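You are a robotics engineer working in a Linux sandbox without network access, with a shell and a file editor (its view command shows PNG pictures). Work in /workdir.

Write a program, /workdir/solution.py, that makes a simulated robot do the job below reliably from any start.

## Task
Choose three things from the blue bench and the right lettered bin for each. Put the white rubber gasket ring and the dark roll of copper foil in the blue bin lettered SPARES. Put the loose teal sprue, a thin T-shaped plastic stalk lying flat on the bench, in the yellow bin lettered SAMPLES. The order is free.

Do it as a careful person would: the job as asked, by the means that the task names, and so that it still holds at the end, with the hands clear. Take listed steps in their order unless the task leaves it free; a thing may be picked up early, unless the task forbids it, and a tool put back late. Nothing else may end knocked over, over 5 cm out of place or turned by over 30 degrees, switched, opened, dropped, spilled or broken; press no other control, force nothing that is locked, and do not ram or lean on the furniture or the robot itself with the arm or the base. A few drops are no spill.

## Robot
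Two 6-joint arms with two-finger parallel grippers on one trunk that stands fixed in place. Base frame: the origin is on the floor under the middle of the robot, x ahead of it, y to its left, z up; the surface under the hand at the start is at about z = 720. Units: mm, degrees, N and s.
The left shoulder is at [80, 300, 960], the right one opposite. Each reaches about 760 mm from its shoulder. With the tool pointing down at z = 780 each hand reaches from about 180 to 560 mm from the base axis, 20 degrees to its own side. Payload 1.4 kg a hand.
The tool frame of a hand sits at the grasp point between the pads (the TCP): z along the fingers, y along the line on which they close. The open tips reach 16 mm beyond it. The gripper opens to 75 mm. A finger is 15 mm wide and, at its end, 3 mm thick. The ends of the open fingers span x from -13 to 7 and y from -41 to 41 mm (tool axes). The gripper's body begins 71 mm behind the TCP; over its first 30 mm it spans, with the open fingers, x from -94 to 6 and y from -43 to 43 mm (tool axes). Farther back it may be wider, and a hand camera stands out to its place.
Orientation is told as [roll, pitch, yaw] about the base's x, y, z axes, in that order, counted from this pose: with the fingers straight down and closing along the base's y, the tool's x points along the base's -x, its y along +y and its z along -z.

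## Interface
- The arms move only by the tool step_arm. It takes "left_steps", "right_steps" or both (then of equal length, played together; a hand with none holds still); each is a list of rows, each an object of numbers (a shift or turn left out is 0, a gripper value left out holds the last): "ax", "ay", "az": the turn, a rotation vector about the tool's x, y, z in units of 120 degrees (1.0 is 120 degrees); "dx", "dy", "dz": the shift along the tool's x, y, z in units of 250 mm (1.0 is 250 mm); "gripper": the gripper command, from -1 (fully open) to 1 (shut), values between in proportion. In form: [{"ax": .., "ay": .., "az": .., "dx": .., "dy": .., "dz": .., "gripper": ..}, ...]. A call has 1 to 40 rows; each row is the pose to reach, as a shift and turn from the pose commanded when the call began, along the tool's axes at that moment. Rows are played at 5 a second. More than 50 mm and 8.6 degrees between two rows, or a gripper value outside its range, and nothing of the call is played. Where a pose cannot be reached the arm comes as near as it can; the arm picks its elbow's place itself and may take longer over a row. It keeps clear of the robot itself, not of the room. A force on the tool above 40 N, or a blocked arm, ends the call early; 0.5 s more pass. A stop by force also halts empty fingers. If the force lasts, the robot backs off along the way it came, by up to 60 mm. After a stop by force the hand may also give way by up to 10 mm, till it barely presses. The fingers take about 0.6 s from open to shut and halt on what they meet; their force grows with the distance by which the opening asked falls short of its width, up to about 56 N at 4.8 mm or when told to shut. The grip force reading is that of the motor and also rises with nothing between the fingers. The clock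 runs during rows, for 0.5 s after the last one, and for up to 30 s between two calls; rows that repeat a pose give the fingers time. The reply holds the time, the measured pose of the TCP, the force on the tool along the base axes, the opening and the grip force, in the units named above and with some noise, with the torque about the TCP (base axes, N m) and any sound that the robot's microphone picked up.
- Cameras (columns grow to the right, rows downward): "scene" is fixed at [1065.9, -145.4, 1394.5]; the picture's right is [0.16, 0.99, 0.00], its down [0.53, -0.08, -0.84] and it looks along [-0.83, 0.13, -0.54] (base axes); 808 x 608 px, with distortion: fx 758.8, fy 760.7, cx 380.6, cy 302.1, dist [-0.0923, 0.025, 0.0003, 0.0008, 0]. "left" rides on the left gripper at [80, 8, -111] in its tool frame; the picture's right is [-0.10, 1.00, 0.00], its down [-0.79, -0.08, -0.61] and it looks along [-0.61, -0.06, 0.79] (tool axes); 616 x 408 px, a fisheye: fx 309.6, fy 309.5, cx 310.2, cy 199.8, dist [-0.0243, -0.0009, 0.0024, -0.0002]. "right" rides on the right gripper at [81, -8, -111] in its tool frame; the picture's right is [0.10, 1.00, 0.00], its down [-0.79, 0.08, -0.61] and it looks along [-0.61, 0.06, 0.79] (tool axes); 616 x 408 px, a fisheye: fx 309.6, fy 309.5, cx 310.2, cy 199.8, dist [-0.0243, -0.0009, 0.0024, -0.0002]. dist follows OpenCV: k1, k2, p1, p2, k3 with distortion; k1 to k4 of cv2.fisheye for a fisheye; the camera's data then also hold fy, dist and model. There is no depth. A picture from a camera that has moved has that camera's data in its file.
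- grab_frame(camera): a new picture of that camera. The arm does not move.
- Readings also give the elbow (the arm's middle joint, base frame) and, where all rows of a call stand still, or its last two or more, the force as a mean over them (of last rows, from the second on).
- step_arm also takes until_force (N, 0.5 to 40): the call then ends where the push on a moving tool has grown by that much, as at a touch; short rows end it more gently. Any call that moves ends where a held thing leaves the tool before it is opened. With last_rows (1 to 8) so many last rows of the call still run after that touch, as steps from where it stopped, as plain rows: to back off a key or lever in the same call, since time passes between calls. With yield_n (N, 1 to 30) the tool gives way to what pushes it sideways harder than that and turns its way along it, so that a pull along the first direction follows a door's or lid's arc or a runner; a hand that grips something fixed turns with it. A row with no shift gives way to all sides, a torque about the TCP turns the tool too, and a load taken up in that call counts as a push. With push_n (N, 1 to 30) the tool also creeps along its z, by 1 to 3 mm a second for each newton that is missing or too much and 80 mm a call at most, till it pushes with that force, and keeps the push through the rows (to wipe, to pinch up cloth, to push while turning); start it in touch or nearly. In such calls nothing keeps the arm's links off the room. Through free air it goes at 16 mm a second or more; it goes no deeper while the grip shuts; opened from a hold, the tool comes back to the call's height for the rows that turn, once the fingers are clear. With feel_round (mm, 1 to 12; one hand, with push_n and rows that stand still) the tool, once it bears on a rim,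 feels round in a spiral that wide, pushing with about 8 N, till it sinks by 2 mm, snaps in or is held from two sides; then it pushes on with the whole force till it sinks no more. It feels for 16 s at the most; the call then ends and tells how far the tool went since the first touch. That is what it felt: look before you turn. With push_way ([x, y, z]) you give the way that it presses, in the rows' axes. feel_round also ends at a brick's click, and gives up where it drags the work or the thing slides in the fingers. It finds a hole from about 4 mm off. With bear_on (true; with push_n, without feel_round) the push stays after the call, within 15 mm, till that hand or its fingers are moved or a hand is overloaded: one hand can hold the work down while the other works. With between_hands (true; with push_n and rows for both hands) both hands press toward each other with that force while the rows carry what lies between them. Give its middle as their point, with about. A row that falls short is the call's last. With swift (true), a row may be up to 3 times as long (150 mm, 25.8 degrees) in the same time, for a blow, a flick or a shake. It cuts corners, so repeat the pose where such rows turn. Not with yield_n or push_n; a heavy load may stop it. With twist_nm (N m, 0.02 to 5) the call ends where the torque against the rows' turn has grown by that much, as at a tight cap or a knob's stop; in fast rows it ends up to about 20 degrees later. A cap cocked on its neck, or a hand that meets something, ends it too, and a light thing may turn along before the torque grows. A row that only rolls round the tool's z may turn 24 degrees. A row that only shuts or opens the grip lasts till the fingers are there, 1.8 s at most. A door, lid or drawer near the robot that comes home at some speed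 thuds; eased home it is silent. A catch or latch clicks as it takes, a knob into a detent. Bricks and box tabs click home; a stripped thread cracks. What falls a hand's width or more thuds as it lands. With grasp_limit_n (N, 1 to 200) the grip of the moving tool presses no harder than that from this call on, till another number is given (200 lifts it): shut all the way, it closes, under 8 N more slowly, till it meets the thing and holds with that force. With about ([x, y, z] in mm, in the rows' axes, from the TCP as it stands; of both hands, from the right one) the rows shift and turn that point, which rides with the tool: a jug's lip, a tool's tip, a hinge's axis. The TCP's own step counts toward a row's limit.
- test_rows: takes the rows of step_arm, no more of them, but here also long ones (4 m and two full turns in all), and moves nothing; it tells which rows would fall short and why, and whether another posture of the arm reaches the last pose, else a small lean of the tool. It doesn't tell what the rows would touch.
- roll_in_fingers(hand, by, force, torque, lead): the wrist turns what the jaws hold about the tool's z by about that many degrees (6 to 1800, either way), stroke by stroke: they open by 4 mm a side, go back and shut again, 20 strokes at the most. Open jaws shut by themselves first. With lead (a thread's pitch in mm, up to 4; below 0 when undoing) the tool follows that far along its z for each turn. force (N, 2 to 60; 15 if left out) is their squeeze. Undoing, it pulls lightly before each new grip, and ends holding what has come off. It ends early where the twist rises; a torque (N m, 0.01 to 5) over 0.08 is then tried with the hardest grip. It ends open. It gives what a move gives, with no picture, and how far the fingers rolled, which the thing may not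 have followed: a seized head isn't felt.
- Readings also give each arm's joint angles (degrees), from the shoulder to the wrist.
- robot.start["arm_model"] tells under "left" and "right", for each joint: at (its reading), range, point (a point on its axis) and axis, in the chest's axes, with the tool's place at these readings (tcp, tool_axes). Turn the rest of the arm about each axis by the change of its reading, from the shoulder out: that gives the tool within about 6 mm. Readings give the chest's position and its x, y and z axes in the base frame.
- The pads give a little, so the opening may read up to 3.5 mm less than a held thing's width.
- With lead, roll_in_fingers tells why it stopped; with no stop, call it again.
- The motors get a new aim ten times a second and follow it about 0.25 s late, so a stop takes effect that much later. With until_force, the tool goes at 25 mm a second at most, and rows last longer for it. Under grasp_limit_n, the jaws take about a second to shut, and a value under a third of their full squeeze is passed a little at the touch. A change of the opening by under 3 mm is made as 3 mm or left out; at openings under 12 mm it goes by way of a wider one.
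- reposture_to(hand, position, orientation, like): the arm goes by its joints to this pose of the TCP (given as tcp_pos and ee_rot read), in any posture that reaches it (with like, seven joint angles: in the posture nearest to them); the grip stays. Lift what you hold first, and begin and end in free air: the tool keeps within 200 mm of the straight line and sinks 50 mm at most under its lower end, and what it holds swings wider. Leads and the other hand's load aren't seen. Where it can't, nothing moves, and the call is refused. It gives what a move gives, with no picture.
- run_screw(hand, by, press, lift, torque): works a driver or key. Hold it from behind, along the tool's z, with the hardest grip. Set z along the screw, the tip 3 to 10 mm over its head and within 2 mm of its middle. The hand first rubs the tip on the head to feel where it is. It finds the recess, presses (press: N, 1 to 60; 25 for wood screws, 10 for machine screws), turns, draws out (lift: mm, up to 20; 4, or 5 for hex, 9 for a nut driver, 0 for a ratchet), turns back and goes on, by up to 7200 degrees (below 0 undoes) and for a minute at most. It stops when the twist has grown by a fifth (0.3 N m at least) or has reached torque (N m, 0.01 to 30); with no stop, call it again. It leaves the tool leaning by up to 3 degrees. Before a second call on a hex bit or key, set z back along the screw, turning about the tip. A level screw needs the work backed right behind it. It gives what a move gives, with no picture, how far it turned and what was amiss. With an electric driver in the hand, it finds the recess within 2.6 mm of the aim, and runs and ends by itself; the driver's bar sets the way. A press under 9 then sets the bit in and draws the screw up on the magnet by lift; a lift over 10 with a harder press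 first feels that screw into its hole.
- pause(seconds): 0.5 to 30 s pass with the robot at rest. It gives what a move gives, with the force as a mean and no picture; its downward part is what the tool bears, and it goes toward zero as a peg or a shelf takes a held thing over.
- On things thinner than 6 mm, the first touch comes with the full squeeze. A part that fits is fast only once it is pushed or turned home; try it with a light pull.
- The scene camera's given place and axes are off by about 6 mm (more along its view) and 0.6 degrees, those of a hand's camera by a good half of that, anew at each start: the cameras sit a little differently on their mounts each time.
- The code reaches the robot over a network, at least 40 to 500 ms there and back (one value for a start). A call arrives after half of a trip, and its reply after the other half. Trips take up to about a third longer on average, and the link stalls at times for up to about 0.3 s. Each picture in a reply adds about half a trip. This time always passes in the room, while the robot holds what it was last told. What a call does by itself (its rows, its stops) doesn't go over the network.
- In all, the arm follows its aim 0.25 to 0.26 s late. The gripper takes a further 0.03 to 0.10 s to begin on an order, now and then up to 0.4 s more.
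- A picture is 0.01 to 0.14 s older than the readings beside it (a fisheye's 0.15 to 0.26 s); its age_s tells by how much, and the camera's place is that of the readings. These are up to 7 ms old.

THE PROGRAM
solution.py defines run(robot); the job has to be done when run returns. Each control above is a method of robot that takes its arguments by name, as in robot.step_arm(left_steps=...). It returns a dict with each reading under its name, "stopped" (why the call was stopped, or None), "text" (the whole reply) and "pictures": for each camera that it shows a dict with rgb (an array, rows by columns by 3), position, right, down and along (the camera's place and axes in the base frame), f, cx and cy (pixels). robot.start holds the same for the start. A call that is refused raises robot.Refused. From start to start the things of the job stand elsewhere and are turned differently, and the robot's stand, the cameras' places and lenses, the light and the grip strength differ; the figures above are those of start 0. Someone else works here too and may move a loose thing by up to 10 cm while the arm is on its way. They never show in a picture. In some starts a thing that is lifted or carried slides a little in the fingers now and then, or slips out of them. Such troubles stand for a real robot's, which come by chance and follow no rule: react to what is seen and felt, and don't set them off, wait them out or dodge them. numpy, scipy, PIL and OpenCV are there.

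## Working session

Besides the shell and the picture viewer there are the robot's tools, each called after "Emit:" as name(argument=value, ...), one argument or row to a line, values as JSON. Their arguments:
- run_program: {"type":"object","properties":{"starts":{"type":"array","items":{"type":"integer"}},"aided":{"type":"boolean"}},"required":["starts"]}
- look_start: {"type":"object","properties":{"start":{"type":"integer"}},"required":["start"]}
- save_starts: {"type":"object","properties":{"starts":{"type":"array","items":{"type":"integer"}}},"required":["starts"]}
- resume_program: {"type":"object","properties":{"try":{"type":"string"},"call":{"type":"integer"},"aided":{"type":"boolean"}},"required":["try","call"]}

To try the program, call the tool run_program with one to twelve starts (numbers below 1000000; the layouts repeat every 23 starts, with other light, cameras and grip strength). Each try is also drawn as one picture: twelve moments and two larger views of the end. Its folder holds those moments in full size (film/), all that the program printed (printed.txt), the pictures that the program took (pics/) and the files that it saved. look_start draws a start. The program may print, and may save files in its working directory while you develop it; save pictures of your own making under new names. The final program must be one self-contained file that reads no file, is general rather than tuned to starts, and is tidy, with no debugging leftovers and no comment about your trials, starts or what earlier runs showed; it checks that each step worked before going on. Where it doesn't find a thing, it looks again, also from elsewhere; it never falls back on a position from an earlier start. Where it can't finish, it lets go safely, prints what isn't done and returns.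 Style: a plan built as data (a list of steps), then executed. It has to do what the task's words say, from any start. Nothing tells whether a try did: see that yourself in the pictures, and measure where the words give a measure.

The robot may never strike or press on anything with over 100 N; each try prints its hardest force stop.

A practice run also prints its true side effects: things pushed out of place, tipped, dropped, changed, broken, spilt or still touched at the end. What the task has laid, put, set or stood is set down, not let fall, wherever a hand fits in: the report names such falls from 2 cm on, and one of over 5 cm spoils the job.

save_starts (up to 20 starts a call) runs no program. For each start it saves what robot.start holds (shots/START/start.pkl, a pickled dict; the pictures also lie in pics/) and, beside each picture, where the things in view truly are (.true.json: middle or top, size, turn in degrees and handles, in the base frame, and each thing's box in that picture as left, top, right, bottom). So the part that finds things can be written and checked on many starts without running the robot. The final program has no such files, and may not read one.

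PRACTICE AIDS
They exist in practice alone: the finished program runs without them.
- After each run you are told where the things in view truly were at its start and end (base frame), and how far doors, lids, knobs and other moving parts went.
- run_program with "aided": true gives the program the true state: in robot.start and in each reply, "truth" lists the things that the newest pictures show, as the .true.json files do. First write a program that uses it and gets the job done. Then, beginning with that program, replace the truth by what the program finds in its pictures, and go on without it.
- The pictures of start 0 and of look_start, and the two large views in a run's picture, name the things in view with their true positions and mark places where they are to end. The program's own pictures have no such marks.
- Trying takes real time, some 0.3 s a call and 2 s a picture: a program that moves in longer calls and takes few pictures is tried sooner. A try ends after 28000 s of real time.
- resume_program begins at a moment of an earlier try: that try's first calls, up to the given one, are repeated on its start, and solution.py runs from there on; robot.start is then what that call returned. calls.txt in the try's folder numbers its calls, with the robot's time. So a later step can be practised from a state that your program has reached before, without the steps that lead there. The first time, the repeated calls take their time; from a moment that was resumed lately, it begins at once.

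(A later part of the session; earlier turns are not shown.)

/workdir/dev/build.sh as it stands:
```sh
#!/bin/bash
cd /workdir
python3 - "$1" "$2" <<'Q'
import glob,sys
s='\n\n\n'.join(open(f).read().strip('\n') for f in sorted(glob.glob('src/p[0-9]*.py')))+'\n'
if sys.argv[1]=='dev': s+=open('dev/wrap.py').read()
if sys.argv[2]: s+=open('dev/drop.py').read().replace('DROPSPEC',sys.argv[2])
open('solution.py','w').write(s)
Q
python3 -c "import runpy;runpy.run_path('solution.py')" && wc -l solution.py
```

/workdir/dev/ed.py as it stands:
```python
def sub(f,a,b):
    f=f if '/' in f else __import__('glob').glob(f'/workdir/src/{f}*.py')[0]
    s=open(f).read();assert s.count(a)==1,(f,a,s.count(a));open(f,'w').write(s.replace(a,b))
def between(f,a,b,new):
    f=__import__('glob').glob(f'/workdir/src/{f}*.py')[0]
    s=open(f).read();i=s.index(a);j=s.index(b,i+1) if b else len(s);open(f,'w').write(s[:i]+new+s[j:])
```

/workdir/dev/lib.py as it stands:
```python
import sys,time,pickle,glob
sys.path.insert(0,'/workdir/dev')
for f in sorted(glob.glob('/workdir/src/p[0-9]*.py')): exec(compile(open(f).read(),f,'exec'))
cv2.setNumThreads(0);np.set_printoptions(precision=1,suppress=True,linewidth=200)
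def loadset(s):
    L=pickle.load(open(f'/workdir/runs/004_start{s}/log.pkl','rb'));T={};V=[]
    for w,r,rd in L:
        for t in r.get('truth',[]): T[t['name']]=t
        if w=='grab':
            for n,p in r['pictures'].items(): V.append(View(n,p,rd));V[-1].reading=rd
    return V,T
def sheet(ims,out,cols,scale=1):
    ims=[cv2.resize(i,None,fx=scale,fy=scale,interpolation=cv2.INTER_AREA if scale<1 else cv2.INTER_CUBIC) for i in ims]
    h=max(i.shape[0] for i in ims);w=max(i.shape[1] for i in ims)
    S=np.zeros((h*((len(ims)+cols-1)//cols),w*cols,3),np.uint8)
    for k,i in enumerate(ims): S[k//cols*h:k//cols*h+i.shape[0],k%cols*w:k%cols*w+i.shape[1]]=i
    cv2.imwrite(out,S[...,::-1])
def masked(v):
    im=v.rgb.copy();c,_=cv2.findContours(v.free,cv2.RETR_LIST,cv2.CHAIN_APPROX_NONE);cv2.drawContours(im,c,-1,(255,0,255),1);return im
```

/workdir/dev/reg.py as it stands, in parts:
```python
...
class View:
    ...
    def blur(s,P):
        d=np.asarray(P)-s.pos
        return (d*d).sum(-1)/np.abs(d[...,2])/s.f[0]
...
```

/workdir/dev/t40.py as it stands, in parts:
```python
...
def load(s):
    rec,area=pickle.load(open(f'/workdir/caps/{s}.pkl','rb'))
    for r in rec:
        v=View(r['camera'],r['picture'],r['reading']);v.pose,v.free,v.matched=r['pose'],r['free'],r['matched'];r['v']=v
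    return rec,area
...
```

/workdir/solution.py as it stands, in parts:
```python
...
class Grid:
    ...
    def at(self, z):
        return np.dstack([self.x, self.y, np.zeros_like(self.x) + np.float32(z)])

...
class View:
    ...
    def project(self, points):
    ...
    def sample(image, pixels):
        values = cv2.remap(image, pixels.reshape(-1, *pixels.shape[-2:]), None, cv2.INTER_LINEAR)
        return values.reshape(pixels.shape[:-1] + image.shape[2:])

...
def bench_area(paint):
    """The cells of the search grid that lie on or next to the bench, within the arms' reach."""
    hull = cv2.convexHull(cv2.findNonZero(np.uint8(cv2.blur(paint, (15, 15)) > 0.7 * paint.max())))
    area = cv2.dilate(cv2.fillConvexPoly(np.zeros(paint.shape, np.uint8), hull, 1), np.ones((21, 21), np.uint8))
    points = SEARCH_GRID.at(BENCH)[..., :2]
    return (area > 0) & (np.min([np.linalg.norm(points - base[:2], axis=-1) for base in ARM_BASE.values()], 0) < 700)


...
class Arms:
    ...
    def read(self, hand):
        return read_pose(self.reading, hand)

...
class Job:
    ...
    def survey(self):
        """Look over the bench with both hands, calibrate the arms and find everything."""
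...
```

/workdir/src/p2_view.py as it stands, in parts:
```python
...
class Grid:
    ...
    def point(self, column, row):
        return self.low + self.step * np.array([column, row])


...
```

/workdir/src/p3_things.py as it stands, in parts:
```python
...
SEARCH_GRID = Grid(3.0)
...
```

Emit:
run_program(
  starts=[231,234,237,240,243,246,249,252],
  aided=true,
)

```text
start 231: the program ran to its end; ended at 310 s after 131 calls; force stops 0; side effects: none; picture: runs/020_start231/film.png
truly, at the start (base frame, mm): gasket ring middle [405.0, 315.0, 723.0]; spares bin middle [562.0, 165.0, 782.0], turned 4.0 degrees; roll of copper foil middle [392.0, -37.0, 762.0], turned -170.0 degrees; plastic sprue middle [389.0, -117.0, 723.0], turned -90.0 degrees; sample bin middle [496.0, -355.0, 782.0], turned -165.0 degrees; gasket pick middle [657.0, -302.0, 728.0], turned -86.0 degrees; white rag middle [645.0, -88.0, 724.0], its own corners [[658.0, -6.0, 728.0], [702.0, -151.0, 722.0], [618.0, -160.0, 724.0], [583.0, -38.0, 723.0]], 91% lying open; gasket tray middle [715.0, -530.0, 731.0], turned -90.0 degrees
truly, at the end (base frame, mm): gasket ring middle [558.0, 110.0, 727.0]; spares bin middle [561.0, 165.0, 782.0], turned 4.0 degrees; roll of copper foil middle [577.0, 194.0, 766.0], turned -108.0 degrees; plastic sprue middle [494.0, -340.0, 727.0], turned -165.0 degrees; sample bin middle [496.0, -355.0, 782.0], turned -165.0 degrees
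truly, parts that move: power switch of the foil press turns from 0 (shut) to 90 (open) degrees: 90 at the start, 90 to 90 on the way, 90 at the end; heat switch of the foil press turns from 0 (shut) to 90 (open) degrees: 90 at the start, 90 to 90 on the way, 90 at the end; heated die of the foil press slides from 0 (shut) to 56 (open) mm: -0 at the start, -0 to -0 on the way, -0 at the end; dwell switch of the foil press turns from 0 (shut) to 90 (open) degrees: 0 at the start, 0 to 0 on the way, 0 at the end
Trying again, as the left hand was stopped by a made slip

start 234: the program ran to its end; ended at 316 s after 132 calls; force stops 0; side effects: none; picture: runs/020_start234/film.png
truly, at the start (base frame, mm): gasket ring middle [355.0, 365.0, 723.0]; spares bin middle [514.0, 207.0, 782.0], turned -92.0 degrees; roll of copper foil middle [461.0, 0.0, 762.0], turned 105.0 degrees; plastic sprue middle [339.0, -67.0, 723.0], turned -90.0 degrees; sample bin middle [401.0, -240.0, 782.0], turned -148.0 degrees; gasket pick middle [607.0, -252.0, 728.0], turned -86.0 degrees; gasket tray middle [665.0, -480.0, 731.0], turned -90.0 degrees; white rag middle [595.0, -38.0, 724.0], its own corners [[608.0, 44.0, 728.0], [652.0, -101.0, 722.0], [568.0, -110.0, 724.0], [533.0, 12.0, 723.0]], 91% lying open; power switch of the foil press middle [784.0, -395.0, 785.0], turned to 90.0 degrees (shut 0.0, open 90.0); heat switch of the foil press middle [784.0, -465.0, 785.0], turned to 90.0 degrees (shut 0.0, open 90.0)
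truly, at the end (base frame, mm): gasket ring middle [457.0, 191.0, 727.0]; spares bin middle [514.0, 208.0, 782.0], turned -92.0 degrees; roll of copper foil middle [553.0, 191.0, 766.0], turned 60.0 degrees; plastic sprue middle [379.0, -238.0, 727.0], turned -147.0 degrees; sample bin middle [401.0, -240.0, 782.0], turned -148.0 degrees; gasket pick middle [607.0, -252.0, 728.0], turned -86.0 degrees
truly, parts that move: power switch of the foil press turns from 0 (shut) to 90 (open) degrees: 90 at the start, 90 to 90 on the way, 90 at the end; heat switch of the foil press turns from 0 (shut) to 90 (open) degrees: 90 at the start, 90 to 90 on the way, 90 at the end; heated die of the foil press slides from 0 (shut) to 56 (open) mm: -0 at the start, -0 to -0 on the way, -0 at the end; dwell switch of the foil press turns from 0 (shut) to 90 (open) degrees: 0 at the start, 0 to 0 on the way, 0 at the end; stamp button of the foil press slides from 0 (shut) to 6 (open) mm: -0 at the start, -0 to -0 on the way, -0 at the end
Trying again, as the left hand was stopped by a made slip

start 237: the program ran to its end; ended at 311 s after 142 calls; force stops 0; side effects: none; picture: runs/020_start237/film.png
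truly, at the start (base frame, mm): gasket ring middle [355.0, 365.0, 723.0]; spares bin middle [502.0, 238.0, 782.0], turned 168.0 degrees; roll of copper foil middle [467.0, -77.0, 762.0], turned 174.0 degrees; plastic sprue middle [339.0, -67.0, 723.0], turned -90.0 degrees; sample bin middle [400.0, -231.0, 782.0], turned -77.0 degrees; gasket pick middle [607.0, -252.0, 728.0], turned -86.0 degrees; gasket tray middle [665.0, -480.0, 731.0], turned -90.0 degrees; white rag middle [595.0, -38.0, 724.0], its own corners [[608.0, 44.0, 728.0], [652.0, -101.0, 722.0], [568.0, -110.0, 724.0], [533.0, 12.0, 723.0]], 91% lying open; power switch of the foil press middle [784.0, -395.0, 785.0], turned to 90.0 degrees (shut 0.0, open 90.0); heat switch of the foil press middle [784.0, -465.0, 785.0], turned to 90.0 degrees (shut 0.0, open 90.0)
truly, at the end (base frame, mm): gasket ring middle [505.0, 184.0, 727.0]; spares bin middle [502.0, 238.0, 782.0], turned 168.0 degrees; roll of copper foil middle [528.0, 269.0, 766.0], turned -153.0 degrees; plastic sprue middle [405.0, -315.0, 727.0], turned -80.0 degrees; sample bin middle [412.0, -312.0, 782.0], turned -80.0 degrees; gasket pick middle [607.0, -252.0, 728.0], turned -86.0 degrees
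truly, parts that move: power switch of the foil press turns from 0 (shut) to 90 (open) degrees: 90 at the start, 90 to 90 on the way, 90 at the end; heat switch of the foil press turns from 0 (shut) to 90 (open) degrees: 90 at the start, 90 to 90 on the way, 90 at the end; heated die of the foil press slides from 0 (shut) to 56 (open) mm: -0 at the start, -0 to -0 on the way, -0 at the end; dwell switch of the foil press turns from 0 (shut) to 90 (open) degrees: 0 at the start, 0 to 0 on the way, 0 at the end; stamp button of the foil press slides from 0 (shut) to 6 (open) mm: -0 at the start, -0 to -0 on the way, -0 at the end
Trying again, as the left hand was stopped by a made slip
Trying again, as the SAMPLES bin moved

start 240: the program ran to its end; ended at 1040 s after 234 calls; force stops 0; side effects: foil roll was dropped, not set down; roll of copper foil was let fall 6 cm into its place; picture: runs/020_start240/film.png
truly, at the start (base frame, mm): gasket ring middle [405.0, 365.0, 723.0]; spares bin middle [464.0, 162.0, 782.0], turned -83.0 degrees; roll of copper foil middle [432.0, 6.0, 762.0], turned 79.0 degrees; plastic sprue middle [389.0, -67.0, 723.0], turned -90.0 degrees; sample bin middle [459.0, -232.0, 782.0], turned 90.0 degrees; gasket pick middle [657.0, -252.0, 728.0], turned -86.0 degrees; white rag middle [645.0, -38.0, 724.0], its own corners [[658.0, 44.0, 728.0], [702.0, -101.0, 722.0], [618.0, -110.0, 724.0], [583.0, 12.0, 723.0]], 91% lying open; gasket tray middle [715.0, -480.0, 731.0], turned -90.0 degrees
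truly, at the end (base frame, mm): gasket ring middle [409.0, 137.0, 727.0]; spares bin middle [464.0, 162.0, 782.0], turned -83.0 degrees; roll of copper foil middle [521.0, 95.0, 887.0], turned 69.0 degrees; plastic sprue middle [446.0, -243.0, 727.0], turned -90.0 degrees; sample bin middle [459.0, -232.0, 782.0], turned 90.0 degrees
truly, parts that move: power switch of the foil press turns from 0 (shut) to 90 (open) degrees: 90 at the start, 90 to 90 on the way, 90 at the end; heat switch of the foil press turns from 0 (shut) to 90 (open) degrees: 90 at the start, 90 to 90 on the way, 90 at the end; dwell switch of the foil press turns from 0 (shut) to 90 (open) degrees: 0 at the start, 0 to 0 on the way, 0 at the end; heated die of the foil press slides from 0 (shut) to 56 (open) mm: -0 at the start, -0 to -0 on the way, -0 at the end
Trying again, as the roll of copper foil is not where it was
Trying again, as a move was stopped by a made slip
Trying again, as the fingers got no hold on the roll of copper foil
Not done: stow roll of copper foil SPARES bin: the roll of copper foil is nowhere to be seen
Not done: confirm roll of copper foil SPARES bin: the roll of copper foil is nowhere to be seen

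start 243: the program ran to its end; ended at 414 s after 165 calls; force stops 0; side effects: none; picture: runs/020_start243/film.png
truly, at the start (base frame, mm): gasket ring middle [405.0, 315.0, 723.0]; spares bin middle [526.0, 181.0, 782.0], turned -174.0 degrees; roll of copper foil middle [506.0, -95.0, 762.0], turned 19.0 degrees; plastic sprue middle [389.0, -117.0, 723.0], turned -90.0 degrees; sample bin middle [478.0, -277.0, 782.0], turned -79.0 degrees; gasket pick middle [657.0, -302.0, 728.0], turned -86.0 degrees; white rag middle [645.0, -88.0, 724.0], its own corners [[658.0, -6.0, 728.0], [702.0, -151.0, 722.0], [618.0, -160.0, 724.0], [583.0, -38.0, 723.0]], 91% lying open; gasket tray middle [715.0, -530.0, 731.0], turned -90.0 degrees
truly, at the end (base frame, mm): gasket ring middle [502.0, 237.0, 727.0]; spares bin middle [526.0, 181.0, 782.0], turned -174.0 degrees; roll of copper foil middle [540.0, 152.0, 766.0], turned 24.0 degrees; plastic sprue middle [466.0, -280.0, 727.0], turned -79.0 degrees; sample bin middle [478.0, -277.0, 782.0], turned -79.0 degrees
truly, parts that move: power switch of the foil press turns from 0 (shut) to 90 (open) degrees: 90 at the start, 90 to 90 on the way, 90 at the end; heat switch of the foil press turns from 0 (shut) to 90 (open) degrees: 90 at the start, 90 to 90 on the way, 90 at the end; heated die of the foil press slides from 0 (shut) to 56 (open) mm: -0 at the start, -0 to -0 on the way, -0 at the end
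Trying again, as the left hand was stopped in row 2 (left hand): the held thing left the tool; the commanded pose is now the measured one
Trying again, as a move was stopped by a made slip

start 246: the program ran to its end; ended at 403 s after 182 calls; force stops 0; side effects: none; picture: runs/020_start246/film.png
truly, at the start (base frame, mm): gasket ring middle [405.0, 315.0, 723.0]; spares bin middle [517.0, 186.0, 782.0], turned -179.0 degrees; roll of copper foil middle [530.0, -111.0, 762.0], turned 77.0 degrees; plastic sprue middle [389.0, -117.0, 723.0], turned -90.0 degrees; sample bin middle [499.0, -279.0, 782.0], turned -91.0 degrees; gasket pick middle [657.0, -302.0, 728.0], turned -86.0 degrees; white rag middle [645.0, -88.0, 724.0], its own corners [[658.0, -6.0, 728.0], [702.0, -151.0, 722.0], [618.0, -160.0, 724.0], [583.0, -38.0, 723.0]], 91% lying open; gasket tray middle [715.0, -530.0, 731.0], turned -90.0 degrees
truly, at the end (base frame, mm): gasket ring middle [502.0, 240.0, 727.0]; spares bin middle [516.0, 186.0, 782.0], turned -179.0 degrees; roll of copper foil middle [520.0, 138.0, 754.0], turned 2.0 degrees; plastic sprue middle [487.0, -278.0, 727.0], turned -91.0 degrees; sample bin middle [499.0, -279.0, 782.0], turned -91.0 degrees
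truly, parts that move: heat switch of the foil press turns from 0 (shut) to 90 (open) degrees: 90 at the start, 90 to 90 on the way, 90 at the end; power switch of the foil press turns from 0 (shut) to 90 (open) degrees: 90 at the start, 90 to 90 on the way, 90 at the end; heated die of the foil press slides from 0 (shut) to 56 (open) mm: -0 at the start, -0 to -0 on the way, -0 at the end
Trying again, as the roll of copper foil is not where it was
Trying again, as a move was stopped by a made slip

start 249: the program ran to its end; ended at 334 s after 149 calls; force stops 0; side effects: none; picture: runs/020_start249/film.png
truly, at the start (base frame, mm): gasket ring middle [355.0, 365.0, 723.0]; spares bin middle [551.0, 255.0, 782.0], turned 162.0 degrees; roll of copper foil middle [463.0, -7.0, 762.0], turned 74.0 degrees; plastic sprue middle [339.0, -67.0, 723.0], turned -90.0 degrees; sample bin middle [464.0, -289.0, 782.0], turned 0.0 degrees; gasket pick middle [607.0, -252.0, 728.0], turned -86.0 degrees; gasket tray middle [665.0, -480.0, 731.0], turned -90.0 degrees; white rag middle [595.0, -38.0, 724.0], its own corners [[608.0, 44.0, 728.0], [652.0, -101.0, 722.0], [568.0, -110.0, 724.0], [533.0, 12.0, 723.0]], 91% lying open; power switch of the foil press middle [784.0, -395.0, 785.0], turned to 90.0 degrees (shut 0.0, open 90.0); heat switch of the foil press middle [784.0, -465.0, 785.0], turned to 90.0 degrees (shut 0.0, open 90.0)
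truly, at the end (base frame, mm): gasket ring middle [558.0, 197.0, 727.0]; spares bin middle [554.0, 253.0, 782.0], turned 163.0 degrees; roll of copper foil middle [584.0, 287.0, 766.0], turned 77.0 degrees; plastic sprue middle [465.0, -304.0, 727.0], turned 0.0 degrees; sample bin middle [464.0, -289.0, 782.0], turned 0.0 degrees; gasket pick middle [607.0, -252.0, 728.0], turned -86.0 degrees
truly, parts that move: power switch of the foil press turns from 0 (shut) to 90 (open) degrees: 90 at the start, 90 to 90 on the way, 90 at the end; heat switch of the foil press turns from 0 (shut) to 90 (open) degrees: 90 at the start, 90 to 90 on the way, 90 at the end; heated die of the foil press slides from 0 (shut) to 56 (open) mm: -0 at the start, -0 to -0 on the way, -0 at the end; dwell switch of the foil press turns from 0 (shut) to 90 (open) degrees: 0 at the start, 0 to 0 on the way, 0 at the end; stamp button of the foil press slides from 0 (shut) to 6 (open) mm: -0 at the start, -0 to -0 on the way, -0 at the end
Trying again, as the roll of copper foil is not where it was
Trying again, as the left hand was stopped by a made slip

start 252: the program ran to its end; ended at 353 s after 157 calls; force stops 0; side effects: none; picture: runs/020_start252/film.png
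truly, at the start (base frame, mm): gasket ring middle [405.0, 365.0, 723.0]; spares bin middle [553.0, 264.0, 782.0], turned 165.0 degrees; roll of copper foil middle [445.0, 9.0, 762.0], turned -115.0 degrees; plastic sprue middle [389.0, -67.0, 723.0], turned -90.0 degrees; sample bin middle [476.0, -236.0, 782.0], turned 71.0 degrees; gasket pick middle [657.0, -252.0, 728.0], turned -86.0 degrees; white rag middle [645.0, -38.0, 724.0], its own corners [[658.0, 44.0, 728.0], [702.0, -101.0, 722.0], [618.0, -110.0, 724.0], [583.0, 12.0, 723.0]], 91% lying open; gasket tray middle [715.0, -480.0, 731.0], turned -90.0 degrees
truly, at the end (base frame, mm): gasket ring middle [560.0, 208.0, 727.0]; spares bin middle [552.0, 264.0, 782.0], turned 165.0 degrees; roll of copper foil middle [577.0, 296.0, 766.0], turned -85.0 degrees; plastic sprue middle [460.0, -241.0, 727.0], turned -109.0 degrees; sample bin middle [476.0, -236.0, 782.0], turned 71.0 degrees
truly, parts that move: power switch of the foil press turns from 0 (shut) to 90 (open) degrees: 90 at the start, 90 to 90 on the way, 90 at the end; heat switch of the foil press turns from 0 (shut) to 90 (open) degrees: 90 at the start, 90 to 90 on the way, 90 at the end; dwell switch of the foil press turns from 0 (shut) to 90 (open) degrees: 0 at the start, 0 to 0 on the way, 0 at the end; heated die of the foil press slides from 0 (shut) to 56 (open) mm: -0 at the start, -0 to -0 on the way, -0 at the end
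Trying again, as the left hand was stopped by a made slip
Trying again, as the roll of copper foil is not where it was
```

```bash
cd /workdir && grep -n -B6 -A3 "row 2 (left" runs/020_start243/out.txt | cut -c1-200 | head -24; echo; grep -n -B4 -A46 "MADE SLIP" runs/020_start240/out.txt | cut -c1-190
```

```text
51- 28  76.8 l n 5 at[390.3 334.1 742.3] lag[-3.5 -1.2 -4.2 -0.2  0.7  0.3] F[0.4, 0.4, 1.2] w26.1 g0.0   
52-        miss [ 1.2  0.9  0.1 -0.1 -0.4  0. ]
53- 29  79.5 l n 8 at[391.  334.7 735.1] lag[-3.5 -1.2 -4.2 -0.2  0.7  0.3] F[-0.6, -0.4, 5.8] w26.1 g0.1  ['push_n', 'push_way'] 
54- 30   view left ok surprise at tcp [-0.8 -0.8  0.3 -0.1  0.1 -0.1] chi 1
55-      refine gasket ring ['l'] 0.95/0.69 [409.  312.7 720.    0. ] shift [-0.4  0.1  0.   0. ]
56-      TRUTH gasket ring [401.0, 320.0, 724.0] None None
57: 31  82.9 l n 7 at[385.9 334.7 736.5] lag[-3.5 -1.2 -4.2 -0.2  0.7  0.3] F[-0.3, 0.2, 0.1] w4.6 g7.0 3.5 ['grasp_limit_n'] stopped in row 2 (left hand): the held thing left the tool; the commanded 
58-      TRUTH gasket ring [402.0, 320.0, 728.0] None None
59: 32  84.3 l n19 at[386.5 334.3 744.2] lag[-3.5 -1.2 -4.2 -0.2  0.7  0.3] F[-3.2, -0.3, -0.7] w4.6 g7.6   stopped in row 2 (left hand): the held thing left the tool; the commanded pose is now the me
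60:Trying again, as the left hand was stopped in row 2 (left hand): the held thing left the tool; the commanded pose is now the measured one
61-      TRUTH gasket ring [394.0, 320.0, 902.0] None None
62- 33  89.2 l n18 at[382.9 333.3 925.2] lag[ 0.1 -0.2  2.6  0.  -0.4  0.2] F[0.5, 0.1, -2.1] w4.6 g6.9   
63-        miss [-3.7 -1.1 -7.  -0.2  1.1  0.1]

136-      TRUTH roll of copper foil [486.0, 9.0, 933.0] 78.0 0
137- 71 183.3 l n19 at[490.7  16.7 951.5] lag[ 3.3 -2.7 23.9 -2.  -2.1 -0.2] F[2.9, -1.5, -2.2] w59.1 g42.5   
138-        miss [-0.2  3.5 -9.3  1.6  1.8  0.2]
139-      TRUTH roll of copper foil [521.0, 95.0, 887.0] 69.0 0
140:   MADE SLIP
141- 73 189.1 l n 6 at[501.3 154.7 978.8] lag[ 3.3 -2.7 23.9 -2.  -2.1 -0.2] F[-1.2, -0.8, -1.5] w0.0 g0.2   stopped by a made slip
142-Trying again, as a move was stopped by a made slip
143- 74 191.2 l n 3 at[501.4 154.8 978.9] lag[ 3.2 -2.8 23.8 -2.  -2.  -0.2] F[-2.2, -0.4, -1.7] w75.0 g0.0 75.0 ['grasp_limit_n'] 
144- 75 196.3 l n18 at[ 300.6  387.2 1026.7] lag[-0.9  0.   7.6 -1.4 -1.4  0.5] F[4.1, 0.3, 1.5] w75.0 g0.2   
145- 75 196.3 r n 6 at[ 301.3 -389.  1010.1] lag[-1.6  1.7  1.8  0.1 -0.1 -0.5] F[1.7, 0.5, 0.9] w0.0 g40.2   
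146- 77   view left ok surprise at tcp [ 0.1 -0.4  0.1 -0.1 -0.  -0.1] chi 1
147- 78   view right ok surprise at tcp [ 0.2  0.   0.2  0.  -0.   0. ] chi 1
148-      search roll of copper foil 3 0.23/1.90 [416.2 115.9 724.    0. ]
149-      search roll of copper foil 3 0.26/1.04 [401.5 117.3 724.  -15.3]
150-      search roll of copper foil 1 0.26/1.00 [ 307.  -390.4  720.     0. ]
151-      search roll of copper foil 1 0.49/1.00 [ 305.8 -372.2  720.    99.7]
152- 79 210.1 r n12 at[ 496.2 -229.   935.4] lag[ 3.2  0.4 -3.3 -0.1  0.1 -0.8] F[-5.7, -1.3, -1.4] w0.0 g41.3   
153- 80   view right ok surprise at tcp [-1.3 -1.3 -0.  -0.1  0.3 -0.1] chi 1
154-      search roll of copper foil 4 0.46/1.00 [ 638.4 -566.5  720.     0. ]
155-      search roll of copper foil 4 0.27/0.88 [ 666.1 -627.7  720.  -175.2]
156-      search roll of copper foil 1 0.46/1.00 [ 638.4 -566.5  720.     0. ]
157-      search roll of copper foil 1 0.42/0.54 [ 688.3  457.8  720.  -113.8]
158- 81 222.8 r n12 at[ 305.4 -388.5 1010.3] lag[-5.6  1.4  0.2  0.4  0.1 -0.6] F[4.4, -1.0, 1.1] w0.0 g40.2   
159- 82 226.5 l n12 at[495.  156.5 922.4] lag[ 5.9 -6.7 15.4 -1.6 -1.2 -0.4] F[-3.4, 2.0, 0.5] w75.0 g0.1   
160- 83   view left ok surprise at tcp [-0.4  0.6  0.8  0.   0.1  0.1] chi 1
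161-      search roll of copper foil 5 0.18/2.00 [ 291.7 -390.9  720.     0. ]
162-      search roll of copper foil 5 0.26/1.65 [ 673.7 -612.8  720.     5.7]
163-      search roll of copper foil 1 0.42/1.00 [ 643.  -472.3  720.     0. ]
164-      search roll of copper foil 1 0.35/0.65 [ 675.3 -599.4  720.  -104.1]
165- 84 240.6 l n 6 at[370.8  85.4 953.8] lag[ 0.4 -3.4 21.6 -1.8 -1.6 -0.2] F[8.2, -6.0, 2.8] w75.0 g0.1   
166- 85   view left ok surprise at tcp [-0.3  1.5 -0.5  0.4  0.2  0. ] chi 2
167-      search roll of copper foil 6 0.27/1.52 [ 608.6 -261.8  720.     0. ]
168-      search roll of copper foil 6 0.26/1.65 [ 673.7 -612.8  720.     5.7]
169-      search roll of copper foil 1 0.27/0.81 [ 354.6 -122.6  720.     0. ]
170-      search roll of copper foil 1 0.20/1.00 [288.5   7.7 720.  -61.8]
171- 86 254.8 l n12 at[ 300.5  387.7 1025. ] lag[-0.9 -0.6  7.2 -1.4 -1.4 -0.2] F[3.8, 0.6, 1.8] w75.0 g0.0   
172- 87 258.3 r n12 at[369.4 -83.8 961.3] lag[ 2.   1.9 -0.3  0.   0.2 -0.7] F[-5.2, -2.8, -2.4] w0.0 g40.2   
173- 88   view right ok surprise at tcp [ 0.2 -0.5 -0.  -0.1 -0.1 -0. ] chi 0
174-      search roll of copper foil 7 0.24/1.67 [ 608.6 -261.8  720.     0. ]
175-      search roll of copper foil 7 0.26/1.65 [ 673.7 -612.8  720.     5.7]
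176-      search roll of copper foil 1 0.30/0.75 [ 561.1 -184.3  724.     0. ]
177-      search roll of copper foil 1 0.25/0.73 [ 432.7 -239.   724.     3.5]
178- 89 274.8 r n12 at[ 305.1 -388.3 1008.1] lag[-5.3  1.2  2.5  0.6  0.4 -0.5] F[1.6, -0.2, -0.3] w0.0 g40.1   
179- 90 277.2 l n 6 at[435.  305.6 957.5] lag[ 5.1 -5.8  9.7 -1.8 -1.2 -0.4] F[-5.3, -1.0, -1.9] w75.0 g0.1   
180- 91   view left ok surprise at tcp [-0.9  0.8  0.6  0.1  0.1  0.1] chi 2
181-      search roll of copper foil 8 0.23/1.94 [ 608.7 -261.7  720.     0. ]
182-      search roll of copper foil 8 0.26/1.65 [ 673.7 -612.8  720.     5.7]
183-      search roll of copper foil 1 0.38/1.00 [ 697.3 -116.2  720.     0. ]
184-      search roll of copper foil 1 0.38/1.00 [ 737.  -187.8  720.    -9.5]
185- 92 293.4 l n 6 at[ 299.8  387.4 1011.2] lag[-0.2 -0.3  8.6 -1.4 -1.7  0.1] F[5.0, 0.2, 2.2] w75.0 g0.1   
186- 93 295.8 r n 6 at[ 439.7 -299.1  964.7] lag[ 0.4 -0.8 -1.8  0.2  0.2 -0.6] F[0.9, -0.6, 1.0] w0.0 g39.9   
```

View /workdir/runs/020_start240/film.png

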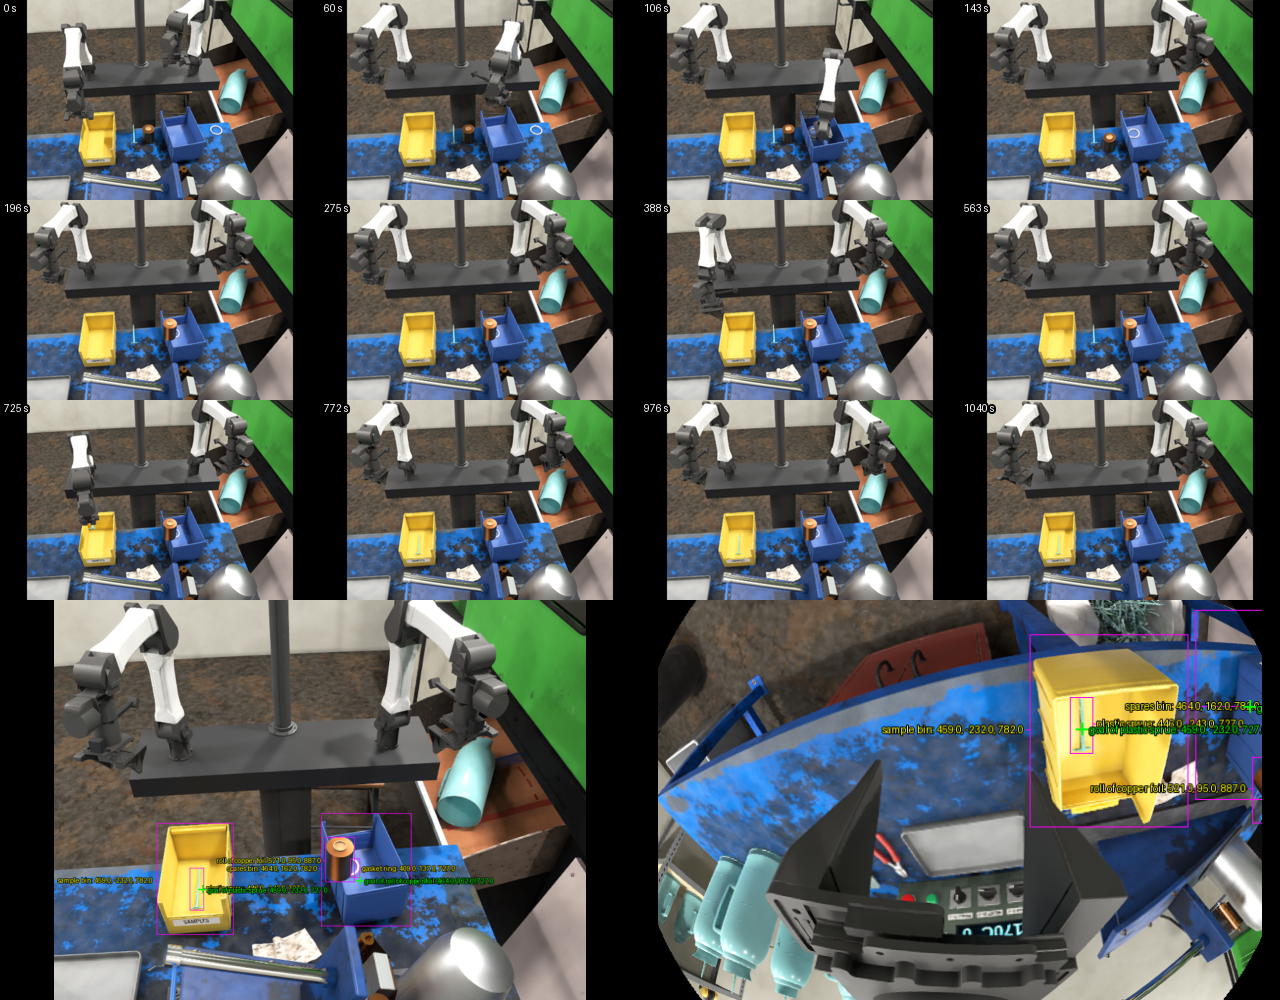

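```bash
cd /workdir && grep -n -B40 "got no hold" runs/020_start240/out.txt | grep -v "miss \[" | cut -c1-170
```

```text
200- 99 341.8 r n12 at[ 307.  -235.3 1009.2] lag[-0.7  1.3  1.6  0.2 -0.1 -0.2] F[0.6, -0.4, -0.2] w0.0 g39.7   
201-100   view right ok surprise at tcp [ 0.2 -0.9  0.8 -0.2 -0.2 -0.2] chi 2
202-      search roll of copper foil 11 0.24/2.10 [ 608.7 -261.4  720.     0. ]
203-      search roll of copper foil 11 0.21/1.42 [ 596.9 -252.6  724.    90.1]
204-      search roll of copper foil 1 0.43/1.00 [ 539.3 -279.8  724.     0. ]
205-      search roll of copper foil 1 0.86/0.50 [ 313.  -332.2  720.    98.4]
206-   PLAN roll of copper foil right cost 156 lean 0 tilt 18 from [ 311.4 -329.4  753.8] to [399.   12.8 753.8] seat [402.  14. 720. 180.]
207-101 366.3 r n24 at[ 312.6 -331.8  933.6] lag[-1.2  2.3  1.7  0.3 -0.1 -0.8] F[1.8, -1.5, 1.1] w75.0 g0.1 75.0  
208-102   view right ok surprise at tcp [ 0.5  0.1  0.3  0.  -0.3  0.1] chi 1
209-      refine SAMPLES bin ['r', 's'] 0.80/1.59 [ 469.3 -231.9  720.   180. ] shift [ -0.5   1.5   0.  359.4]
210-      refine SPARES bin ['r', 's'] 0.73/1.00 [471.5 159.5 720.    7.3] shift [-0.9 -0.   0.   0.2]
211-      refine roll of copper foil ['r'] 0.32/1.00 [ 313.6 -337.   720.    91.8] shift [ 0.6 -4.8  0.  -6.6]
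212-      refine roll of copper foil ['r', 's'] 0.24/1.50 [ 313.4 -337.   720.    92.1] shift [ 0.4 -4.8  0.  -6.3]
213-      search roll of copper foil 2 0.51/0.50 [401.1 117.2 724.  -16.5]
214-105 374.1 r n 4 at[ 311.1 -328.9  914.4] lag[-2.2  2.  -2.8  0.5  0.6 -0.6] F[-1.2, -0.6, 1.6] w75.0 g0.0   
216-106 376.6 r n 6 at[ 312.3 -330.6  873.2] lag[-3.2  3.1 -2.1  0.5  0.7 -0.3] F[-0.8, -0.4, 1.3] w75.0 g0.0   
218-107 379.0 r n 6 at[ 311.5 -328.5  833.2] lag[-3.3  2.2 -1.5  0.4  0.6 -0.5] F[0.0, -0.7, 1.7] w75.0 g0.1   
220-108   view right ok surprise at tcp [ 0.2 -0.6  0.5 -0.1 -0.1 -0.1] chi 1
221-      refine roll of copper foil ['r'] 0.39/0.85 [ 304.7 -329.3  720.    93.1] shift [-8.3  2.9  0.  -5.3]
222-      refine roll of copper foil ['r', 's'] 0.33/1.15 [ 304.7 -329.2  720.    92.9] shift [-8.3  3.   0.  -5.5]
223-      search roll of copper foil 2 0.48/0.50 [401.6 116.9 724.  -16.3]
224-110 386.1 r n 6 at[ 310.6 -329.7  793.7] lag[-2.5  2.5 -1.4  0.4  0.4 -0.6] F[0.8, 0.8, 2.0] w75.0 g0.1   
226-111   view right ok surprise at tcp [ 0.6  0.2  0.2  0.  -0.1  0.1] chi 0
227-      refine roll of copper foil ['r'] 0.40/0.81 [ 298.6 -325.1  720.    91.9] shift [-14.4   7.1   0.   -6.5]
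228-      refine roll of copper foil ['r', 's'] 0.40/0.81 [ 298.6 -325.2  720.    91.9] shift [-14.4   7.1   0.   -6.5]
229-      search roll of copper foil 2 0.49/0.50 [401.3 117.1 724.  -16.6]
230-113 392.5 r n 3 at[ 312.5 -330.4  774.9] lag[-3.6  3.5 -2.6  0.4  0.3 -0.8] F[0.3, 0.5, 1.6] w75.0 g0.0   
232-114 394.3 r n 3 at[ 310.4 -329.4  752.4] lag[-2.7  3.4 -1.1  0.6  0.4 -0.7] F[0.1, -1.1, 2.8] w75.0 g0.0   
234-115 398.8 r n 7 at[ 310.3 -329.5  751.2] lag[-2.6  3.5 -0.   0.4  0.5 -0.7] F[-0.7, 0.3, 1.4] w0.0 g19.9 0 ['grasp_limit_n'] 
235-116 400.9 r n 3 at[ 310.  -329.4  751.1] lag[-2.3  3.4  0.1  0.5  0.4 -0.6] F[-0.1, -0.4, 1.1] w75.0 g0.0 75.0 ['grasp_limit_n'] 
236-117 405.3 r n 7 at[ 309.1 -328.9  750.7] lag[-1.4  2.9  0.5  0.4  0.3 -0.7] F[0.8, 0.7, 0.8] w0.0 g20.5 0 ['grasp_limit_n'] 
237-118 407.4 r n 3 at[ 309.1 -328.6  750.7] lag[-1.4  2.6  0.5  0.4  0.3 -0.8] F[-0.7, -0.5, 1.6] w74.7 g0.2 75.0 ['grasp_limit_n'] 
238-119 411.8 r n 7 at[ 309.3 -328.8  750.7] lag[-1.6  2.8  0.5  0.4  0.4 -0.5] F[-0.3, -0.7, 1.3] w0.0 g36.7 0 ['grasp_limit_n'] 
239-120 413.9 r n 3 at[ 309.3 -328.9  750.7] lag[-1.6  2.9  0.5  0.4  0.4 -0.5] F[0.0, 0.3, 2.2] w75.0 g0.0 75.0 ['grasp_limit_n'] 
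240:Trying again, as the fingers got no hold on the roll of copper foil
```

```bash
cd /workdir && cat dev/replay.py | head -40; cat dev/cap.py | head -30; nproc; free -m | head -2
```

```text
# replay.py folder : run solution.py against the logged replies of a try, till the calls part ways
import sys,pickle,runpy,os
d=os.path.abspath(sys.argv[1]);L=pickle.load(open(d+'/log.pkl','rb'))
class End(BaseException): pass
class R:
    start=L[0][2]
    class Refused(Exception): pass
    i=0
    def __getattr__(s,name):
        def call(**k):
            R.i+=1
            if R.i>=len(L) or L[R.i][0]!=name or k.get('camera')!=L[R.i][1].get('camera'): raise End()
            return L[R.i][2]
        return call
S=runpy.run_path('/workdir/solution.py');os.makedirs('/tmp/rp'+d[-3:],exist_ok=True);os.chdir('/tmp/rp'+d[-3:])
try: S['run'](R())
except End: pass
sys.stdout=sys.__stdout__
print(open('out.txt').read());import resource;print('MB',resource.getrusage(0).ru_maxrss//1024, 'cpu', resource.getrusage(0).ru_utime)
# cap.py folder out.pkl : replay and save every registered look (without maps), the truth and the things' seats
import sys,pickle,runpy,os,numpy as np
d=os.path.abspath(sys.argv[1]);L=pickle.load(open(d+'/log.pkl','rb'));out=os.path.abspath(sys.argv[2])
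class End(BaseException): pass
class R:
    start=L[0][2]
    class Refused(Exception): pass
    i=0
    def __getattr__(s,name):
        def call(**k):
            R.i+=1
            if R.i>=len(L) or L[R.i][0]!=name or k.get('camera')!=L[R.i][1].get('camera'): raise End()
            return L[R.i][2]
        return call
S={'__name__':'sol'};exec(compile(open('/workdir/solution.py').read(),'solution.py','exec'),S)
os.makedirs('/tmp/rp'+d[-3:],exist_ok=True);os.chdir('/tmp/rp'+d[-3:])
rec=[];look=S['Job'].look;keep={}
def spy(s,camera):
    v=look(s,camera);keep['area']=s.area
    rec.append(dict(n=R.i+1,camera=camera,picture=L[R.i][2]['pictures'][camera],reading=s.arms.reading,pose=v.pose,read=v.read,matched=v.matched,free=v.free,
        truth=dict(s.robot.truth),seats={n:t.seat for n,t in s.things.items()},held=s.hold and s.hold.thing.name))
    return v
S['Job'].look=spy
try: S['run'](R())
except End: pass
sys.stdout=sys.__stdout__
pickle.dump((rec,keep['area']),open(out,'wb'));print(d[-3:],len(rec),R.i,len(L))
2
               total        used        free      shared  buff/cache   available
Mem:            3984         332        3574          13         308        3652
```

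```bash
cd /workdir && dev/build.sh >/dev/null && cat > dev/t41.py <<'E'
# t41.py folder... : survey only; save the paint share and a top view
import sys,pickle,os,numpy as np
S={'__name__':'sol'};exec(compile(open('/workdir/solution.py').read(),'solution.py','exec'),S)
cv2=S['cv2'];cv2.setNumThreads(0)
for d in sys.argv[1:]:
    L=pickle.load(open(d+'/log.pkl','rb'))
    class R:
        start=L[0][2];i=0
        def __getattr__(s,name):
            def call(**k): R.i+=1; return L[R.i][2]
            return call
    j=S['Job'](R());j.survey()
    G=S['SEARCH_GRID'];tot=0;n=0
    for v in j.references:
        px=v.project(G.at(720));c=(v.sample(v.free,px)>0)[...,None];tot=tot+c*v.sample(v.rgb,px).astype(float);n=n+c
    pickle.dump((j.paint,np.uint8(tot/np.maximum(n,1))),open(f'caps/area{d[-4:]}.pkl','wb'))
E
(python3 dev/t41.py runs/020_start240 runs/017_start1007 runs/017_start1002 & python3 dev/t41.py runs/018_start1014 runs/018_start1012 runs/017_start1004; wait)
cat > dev/t42.py <<'E'
exec(open('/workdir/dev/lib.py').read())
ims=[]
for f in sorted(glob.glob('caps/area*.pkl')):
    paint,im=pickle.load(open(f,'rb'));im=im.copy()
    hull = cv2.convexHull(cv2.findNonZero(np.uint8(cv2.blur(paint, (15, 15)) > 0.7 * paint.max())))
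    cv2.polylines(im,[hull],True,(255,255,0),1)
    c,_=cv2.findContours(np.uint8(bench_area(paint)),cv2.RETR_LIST,cv2.CHAIN_APPROX_NONE);cv2.drawContours(im,c,-1,(255,0,255),1)
    ims.append(np.ascontiguousarray(im[:,60:].transpose(1,0,2)))
sheet(ims,'view/a.png',2,1.25)
E
python3 dev/t42.py
```

```text
(no output)
```

View /workdir/view/a.png

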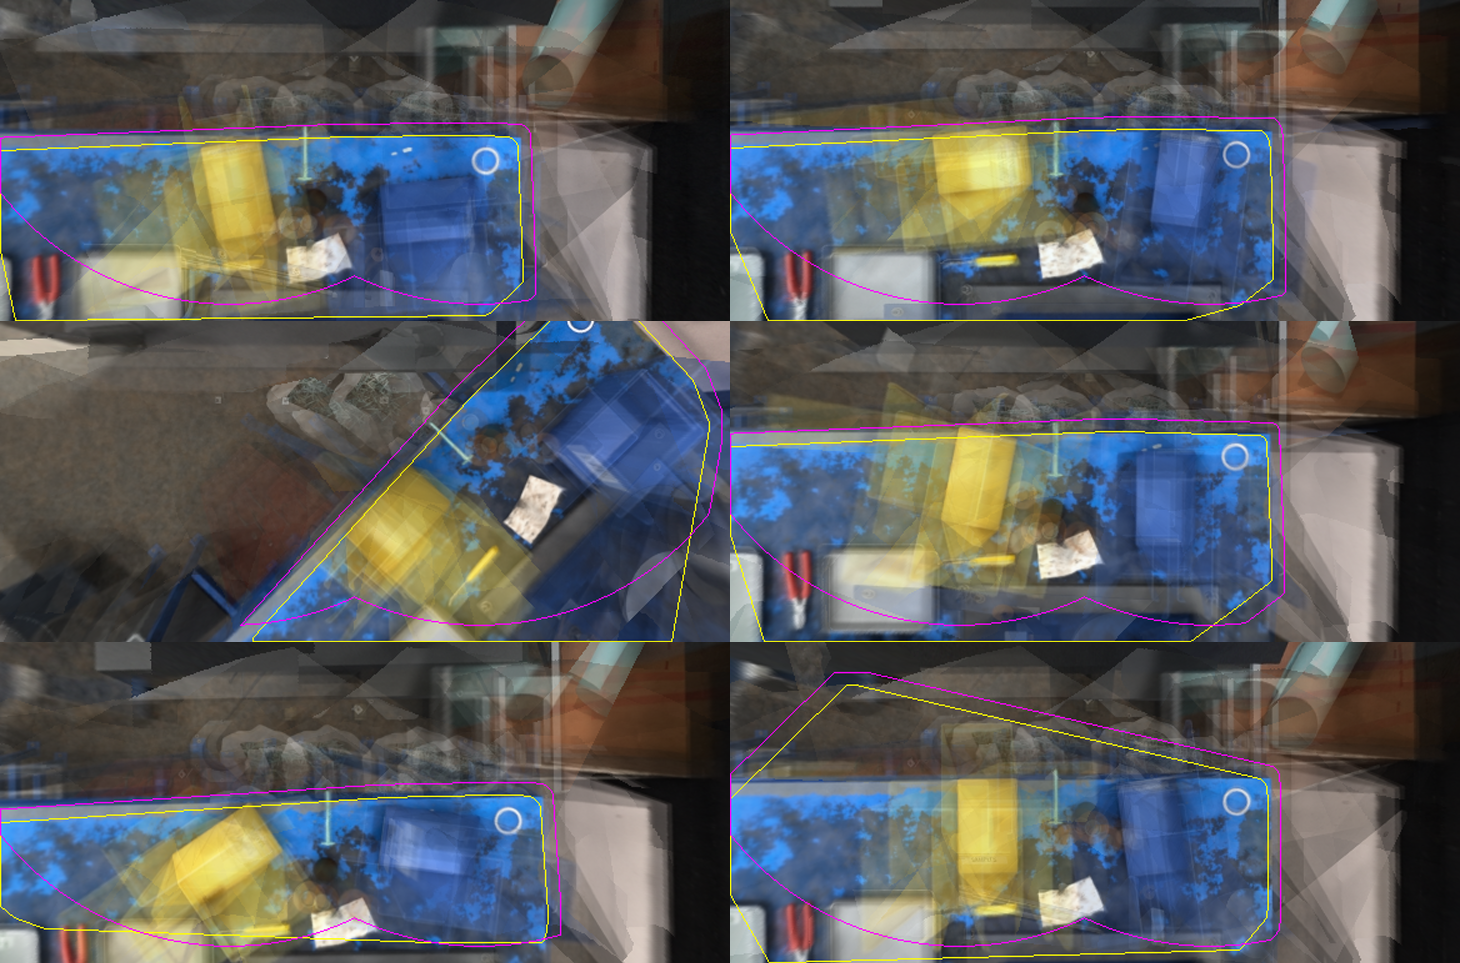

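```bash
cd /workdir && cat > dev/t43.py <<'E'
exec(open('/workdir/dev/lib.py').read())
for f in sorted(glob.glob('caps/area*.pkl')):
    paint,im=pickle.load(open(f,'rb'))
    n,lab,st,c=cv2.connectedComponentsWithStats(np.uint8(cv2.blur(paint, (15, 15)) > 0.7 * paint.max()))
    print(f,[(int(a),SEARCH_GRID.point(*p).round().tolist()) for a,p in zip(st[1:,4],c[1:])])
E
python3 dev/t43.py
```

```text
caps/area1002.pkl [(8172, [501.0, -686.0]), (121, [784.0, -795.0]), (12551, [496.0, 158.0]), (186, [763.0, 315.0]), (549, [666.0, 374.0])]
caps/area1004.pkl [(6828, [499.0, -707.0]), (183, [779.0, -741.0]), (25, [794.0, -335.0]), (70, [664.0, -285.0]), (75, [794.0, -145.0]), (10479, [456.0, 220.0]), (6, [798.0, 84.0]), (123, [795.0, 185.0]), (36, [684.0, 184.0]), (83, [746.0, 372.0]), (544, [651.0, 426.0])]
caps/area1007.pkl [(1994, [723.0, -118.0]), (926, [760.0, 40.0]), (18946, [301.0, 566.0]), (34, [332.0, 415.0]), (560, [779.0, 688.0])]
caps/area1012.pkl [(6821, [442.0, -707.0]), (728, [763.0, -723.0]), (69, [794.0, -585.0]), (390, [776.0, -350.0]), (2754, [771.0, 44.0]), (6, [346.0, -98.0]), (11405, [429.0, 206.0]), (25, [459.0, -44.0]), (2, [628.0, 284.0]), (83, [701.0, 363.0]), (572, [608.0, 419.0])]
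caps/area1014.pkl [(7679, [561.0, -688.0]), (13207, [519.0, 173.0]), (24, [742.0, 191.0]), (562, [701.0, 433.0])]
caps/areat240.pkl [(9705, [516.0, -660.0]), (79, [788.0, -740.0]), (8, [132.0, -560.0]), (2, [597.0, -446.0]), (1, [408.0, -97.0]), (10716, [483.0, 216.0]), (24, [759.0, 371.0]), (237, [657.0, 425.0])]
```

```bash
cd /workdir && python3 - <<'E'
import sys;sys.path.insert(0,'dev')
from ed import *
sub('p3','''    hull = cv2.convexHull(cv2.findNonZero(np.uint8(cv2.blur(paint, (15, 15)) > 0.7 * paint.max())))
''','''    painted = np.uint8(cv2.blur(paint, (15, 15)) > 0.7 * paint.max())
    hull = cv2.convexHull(cv2.findNonZero(cv2.morphologyEx(painted, cv2.MORPH_OPEN, np.ones((9, 9), np.uint8))))
''')
E
python3 dev/t42.py
```

```text
(no output)
```

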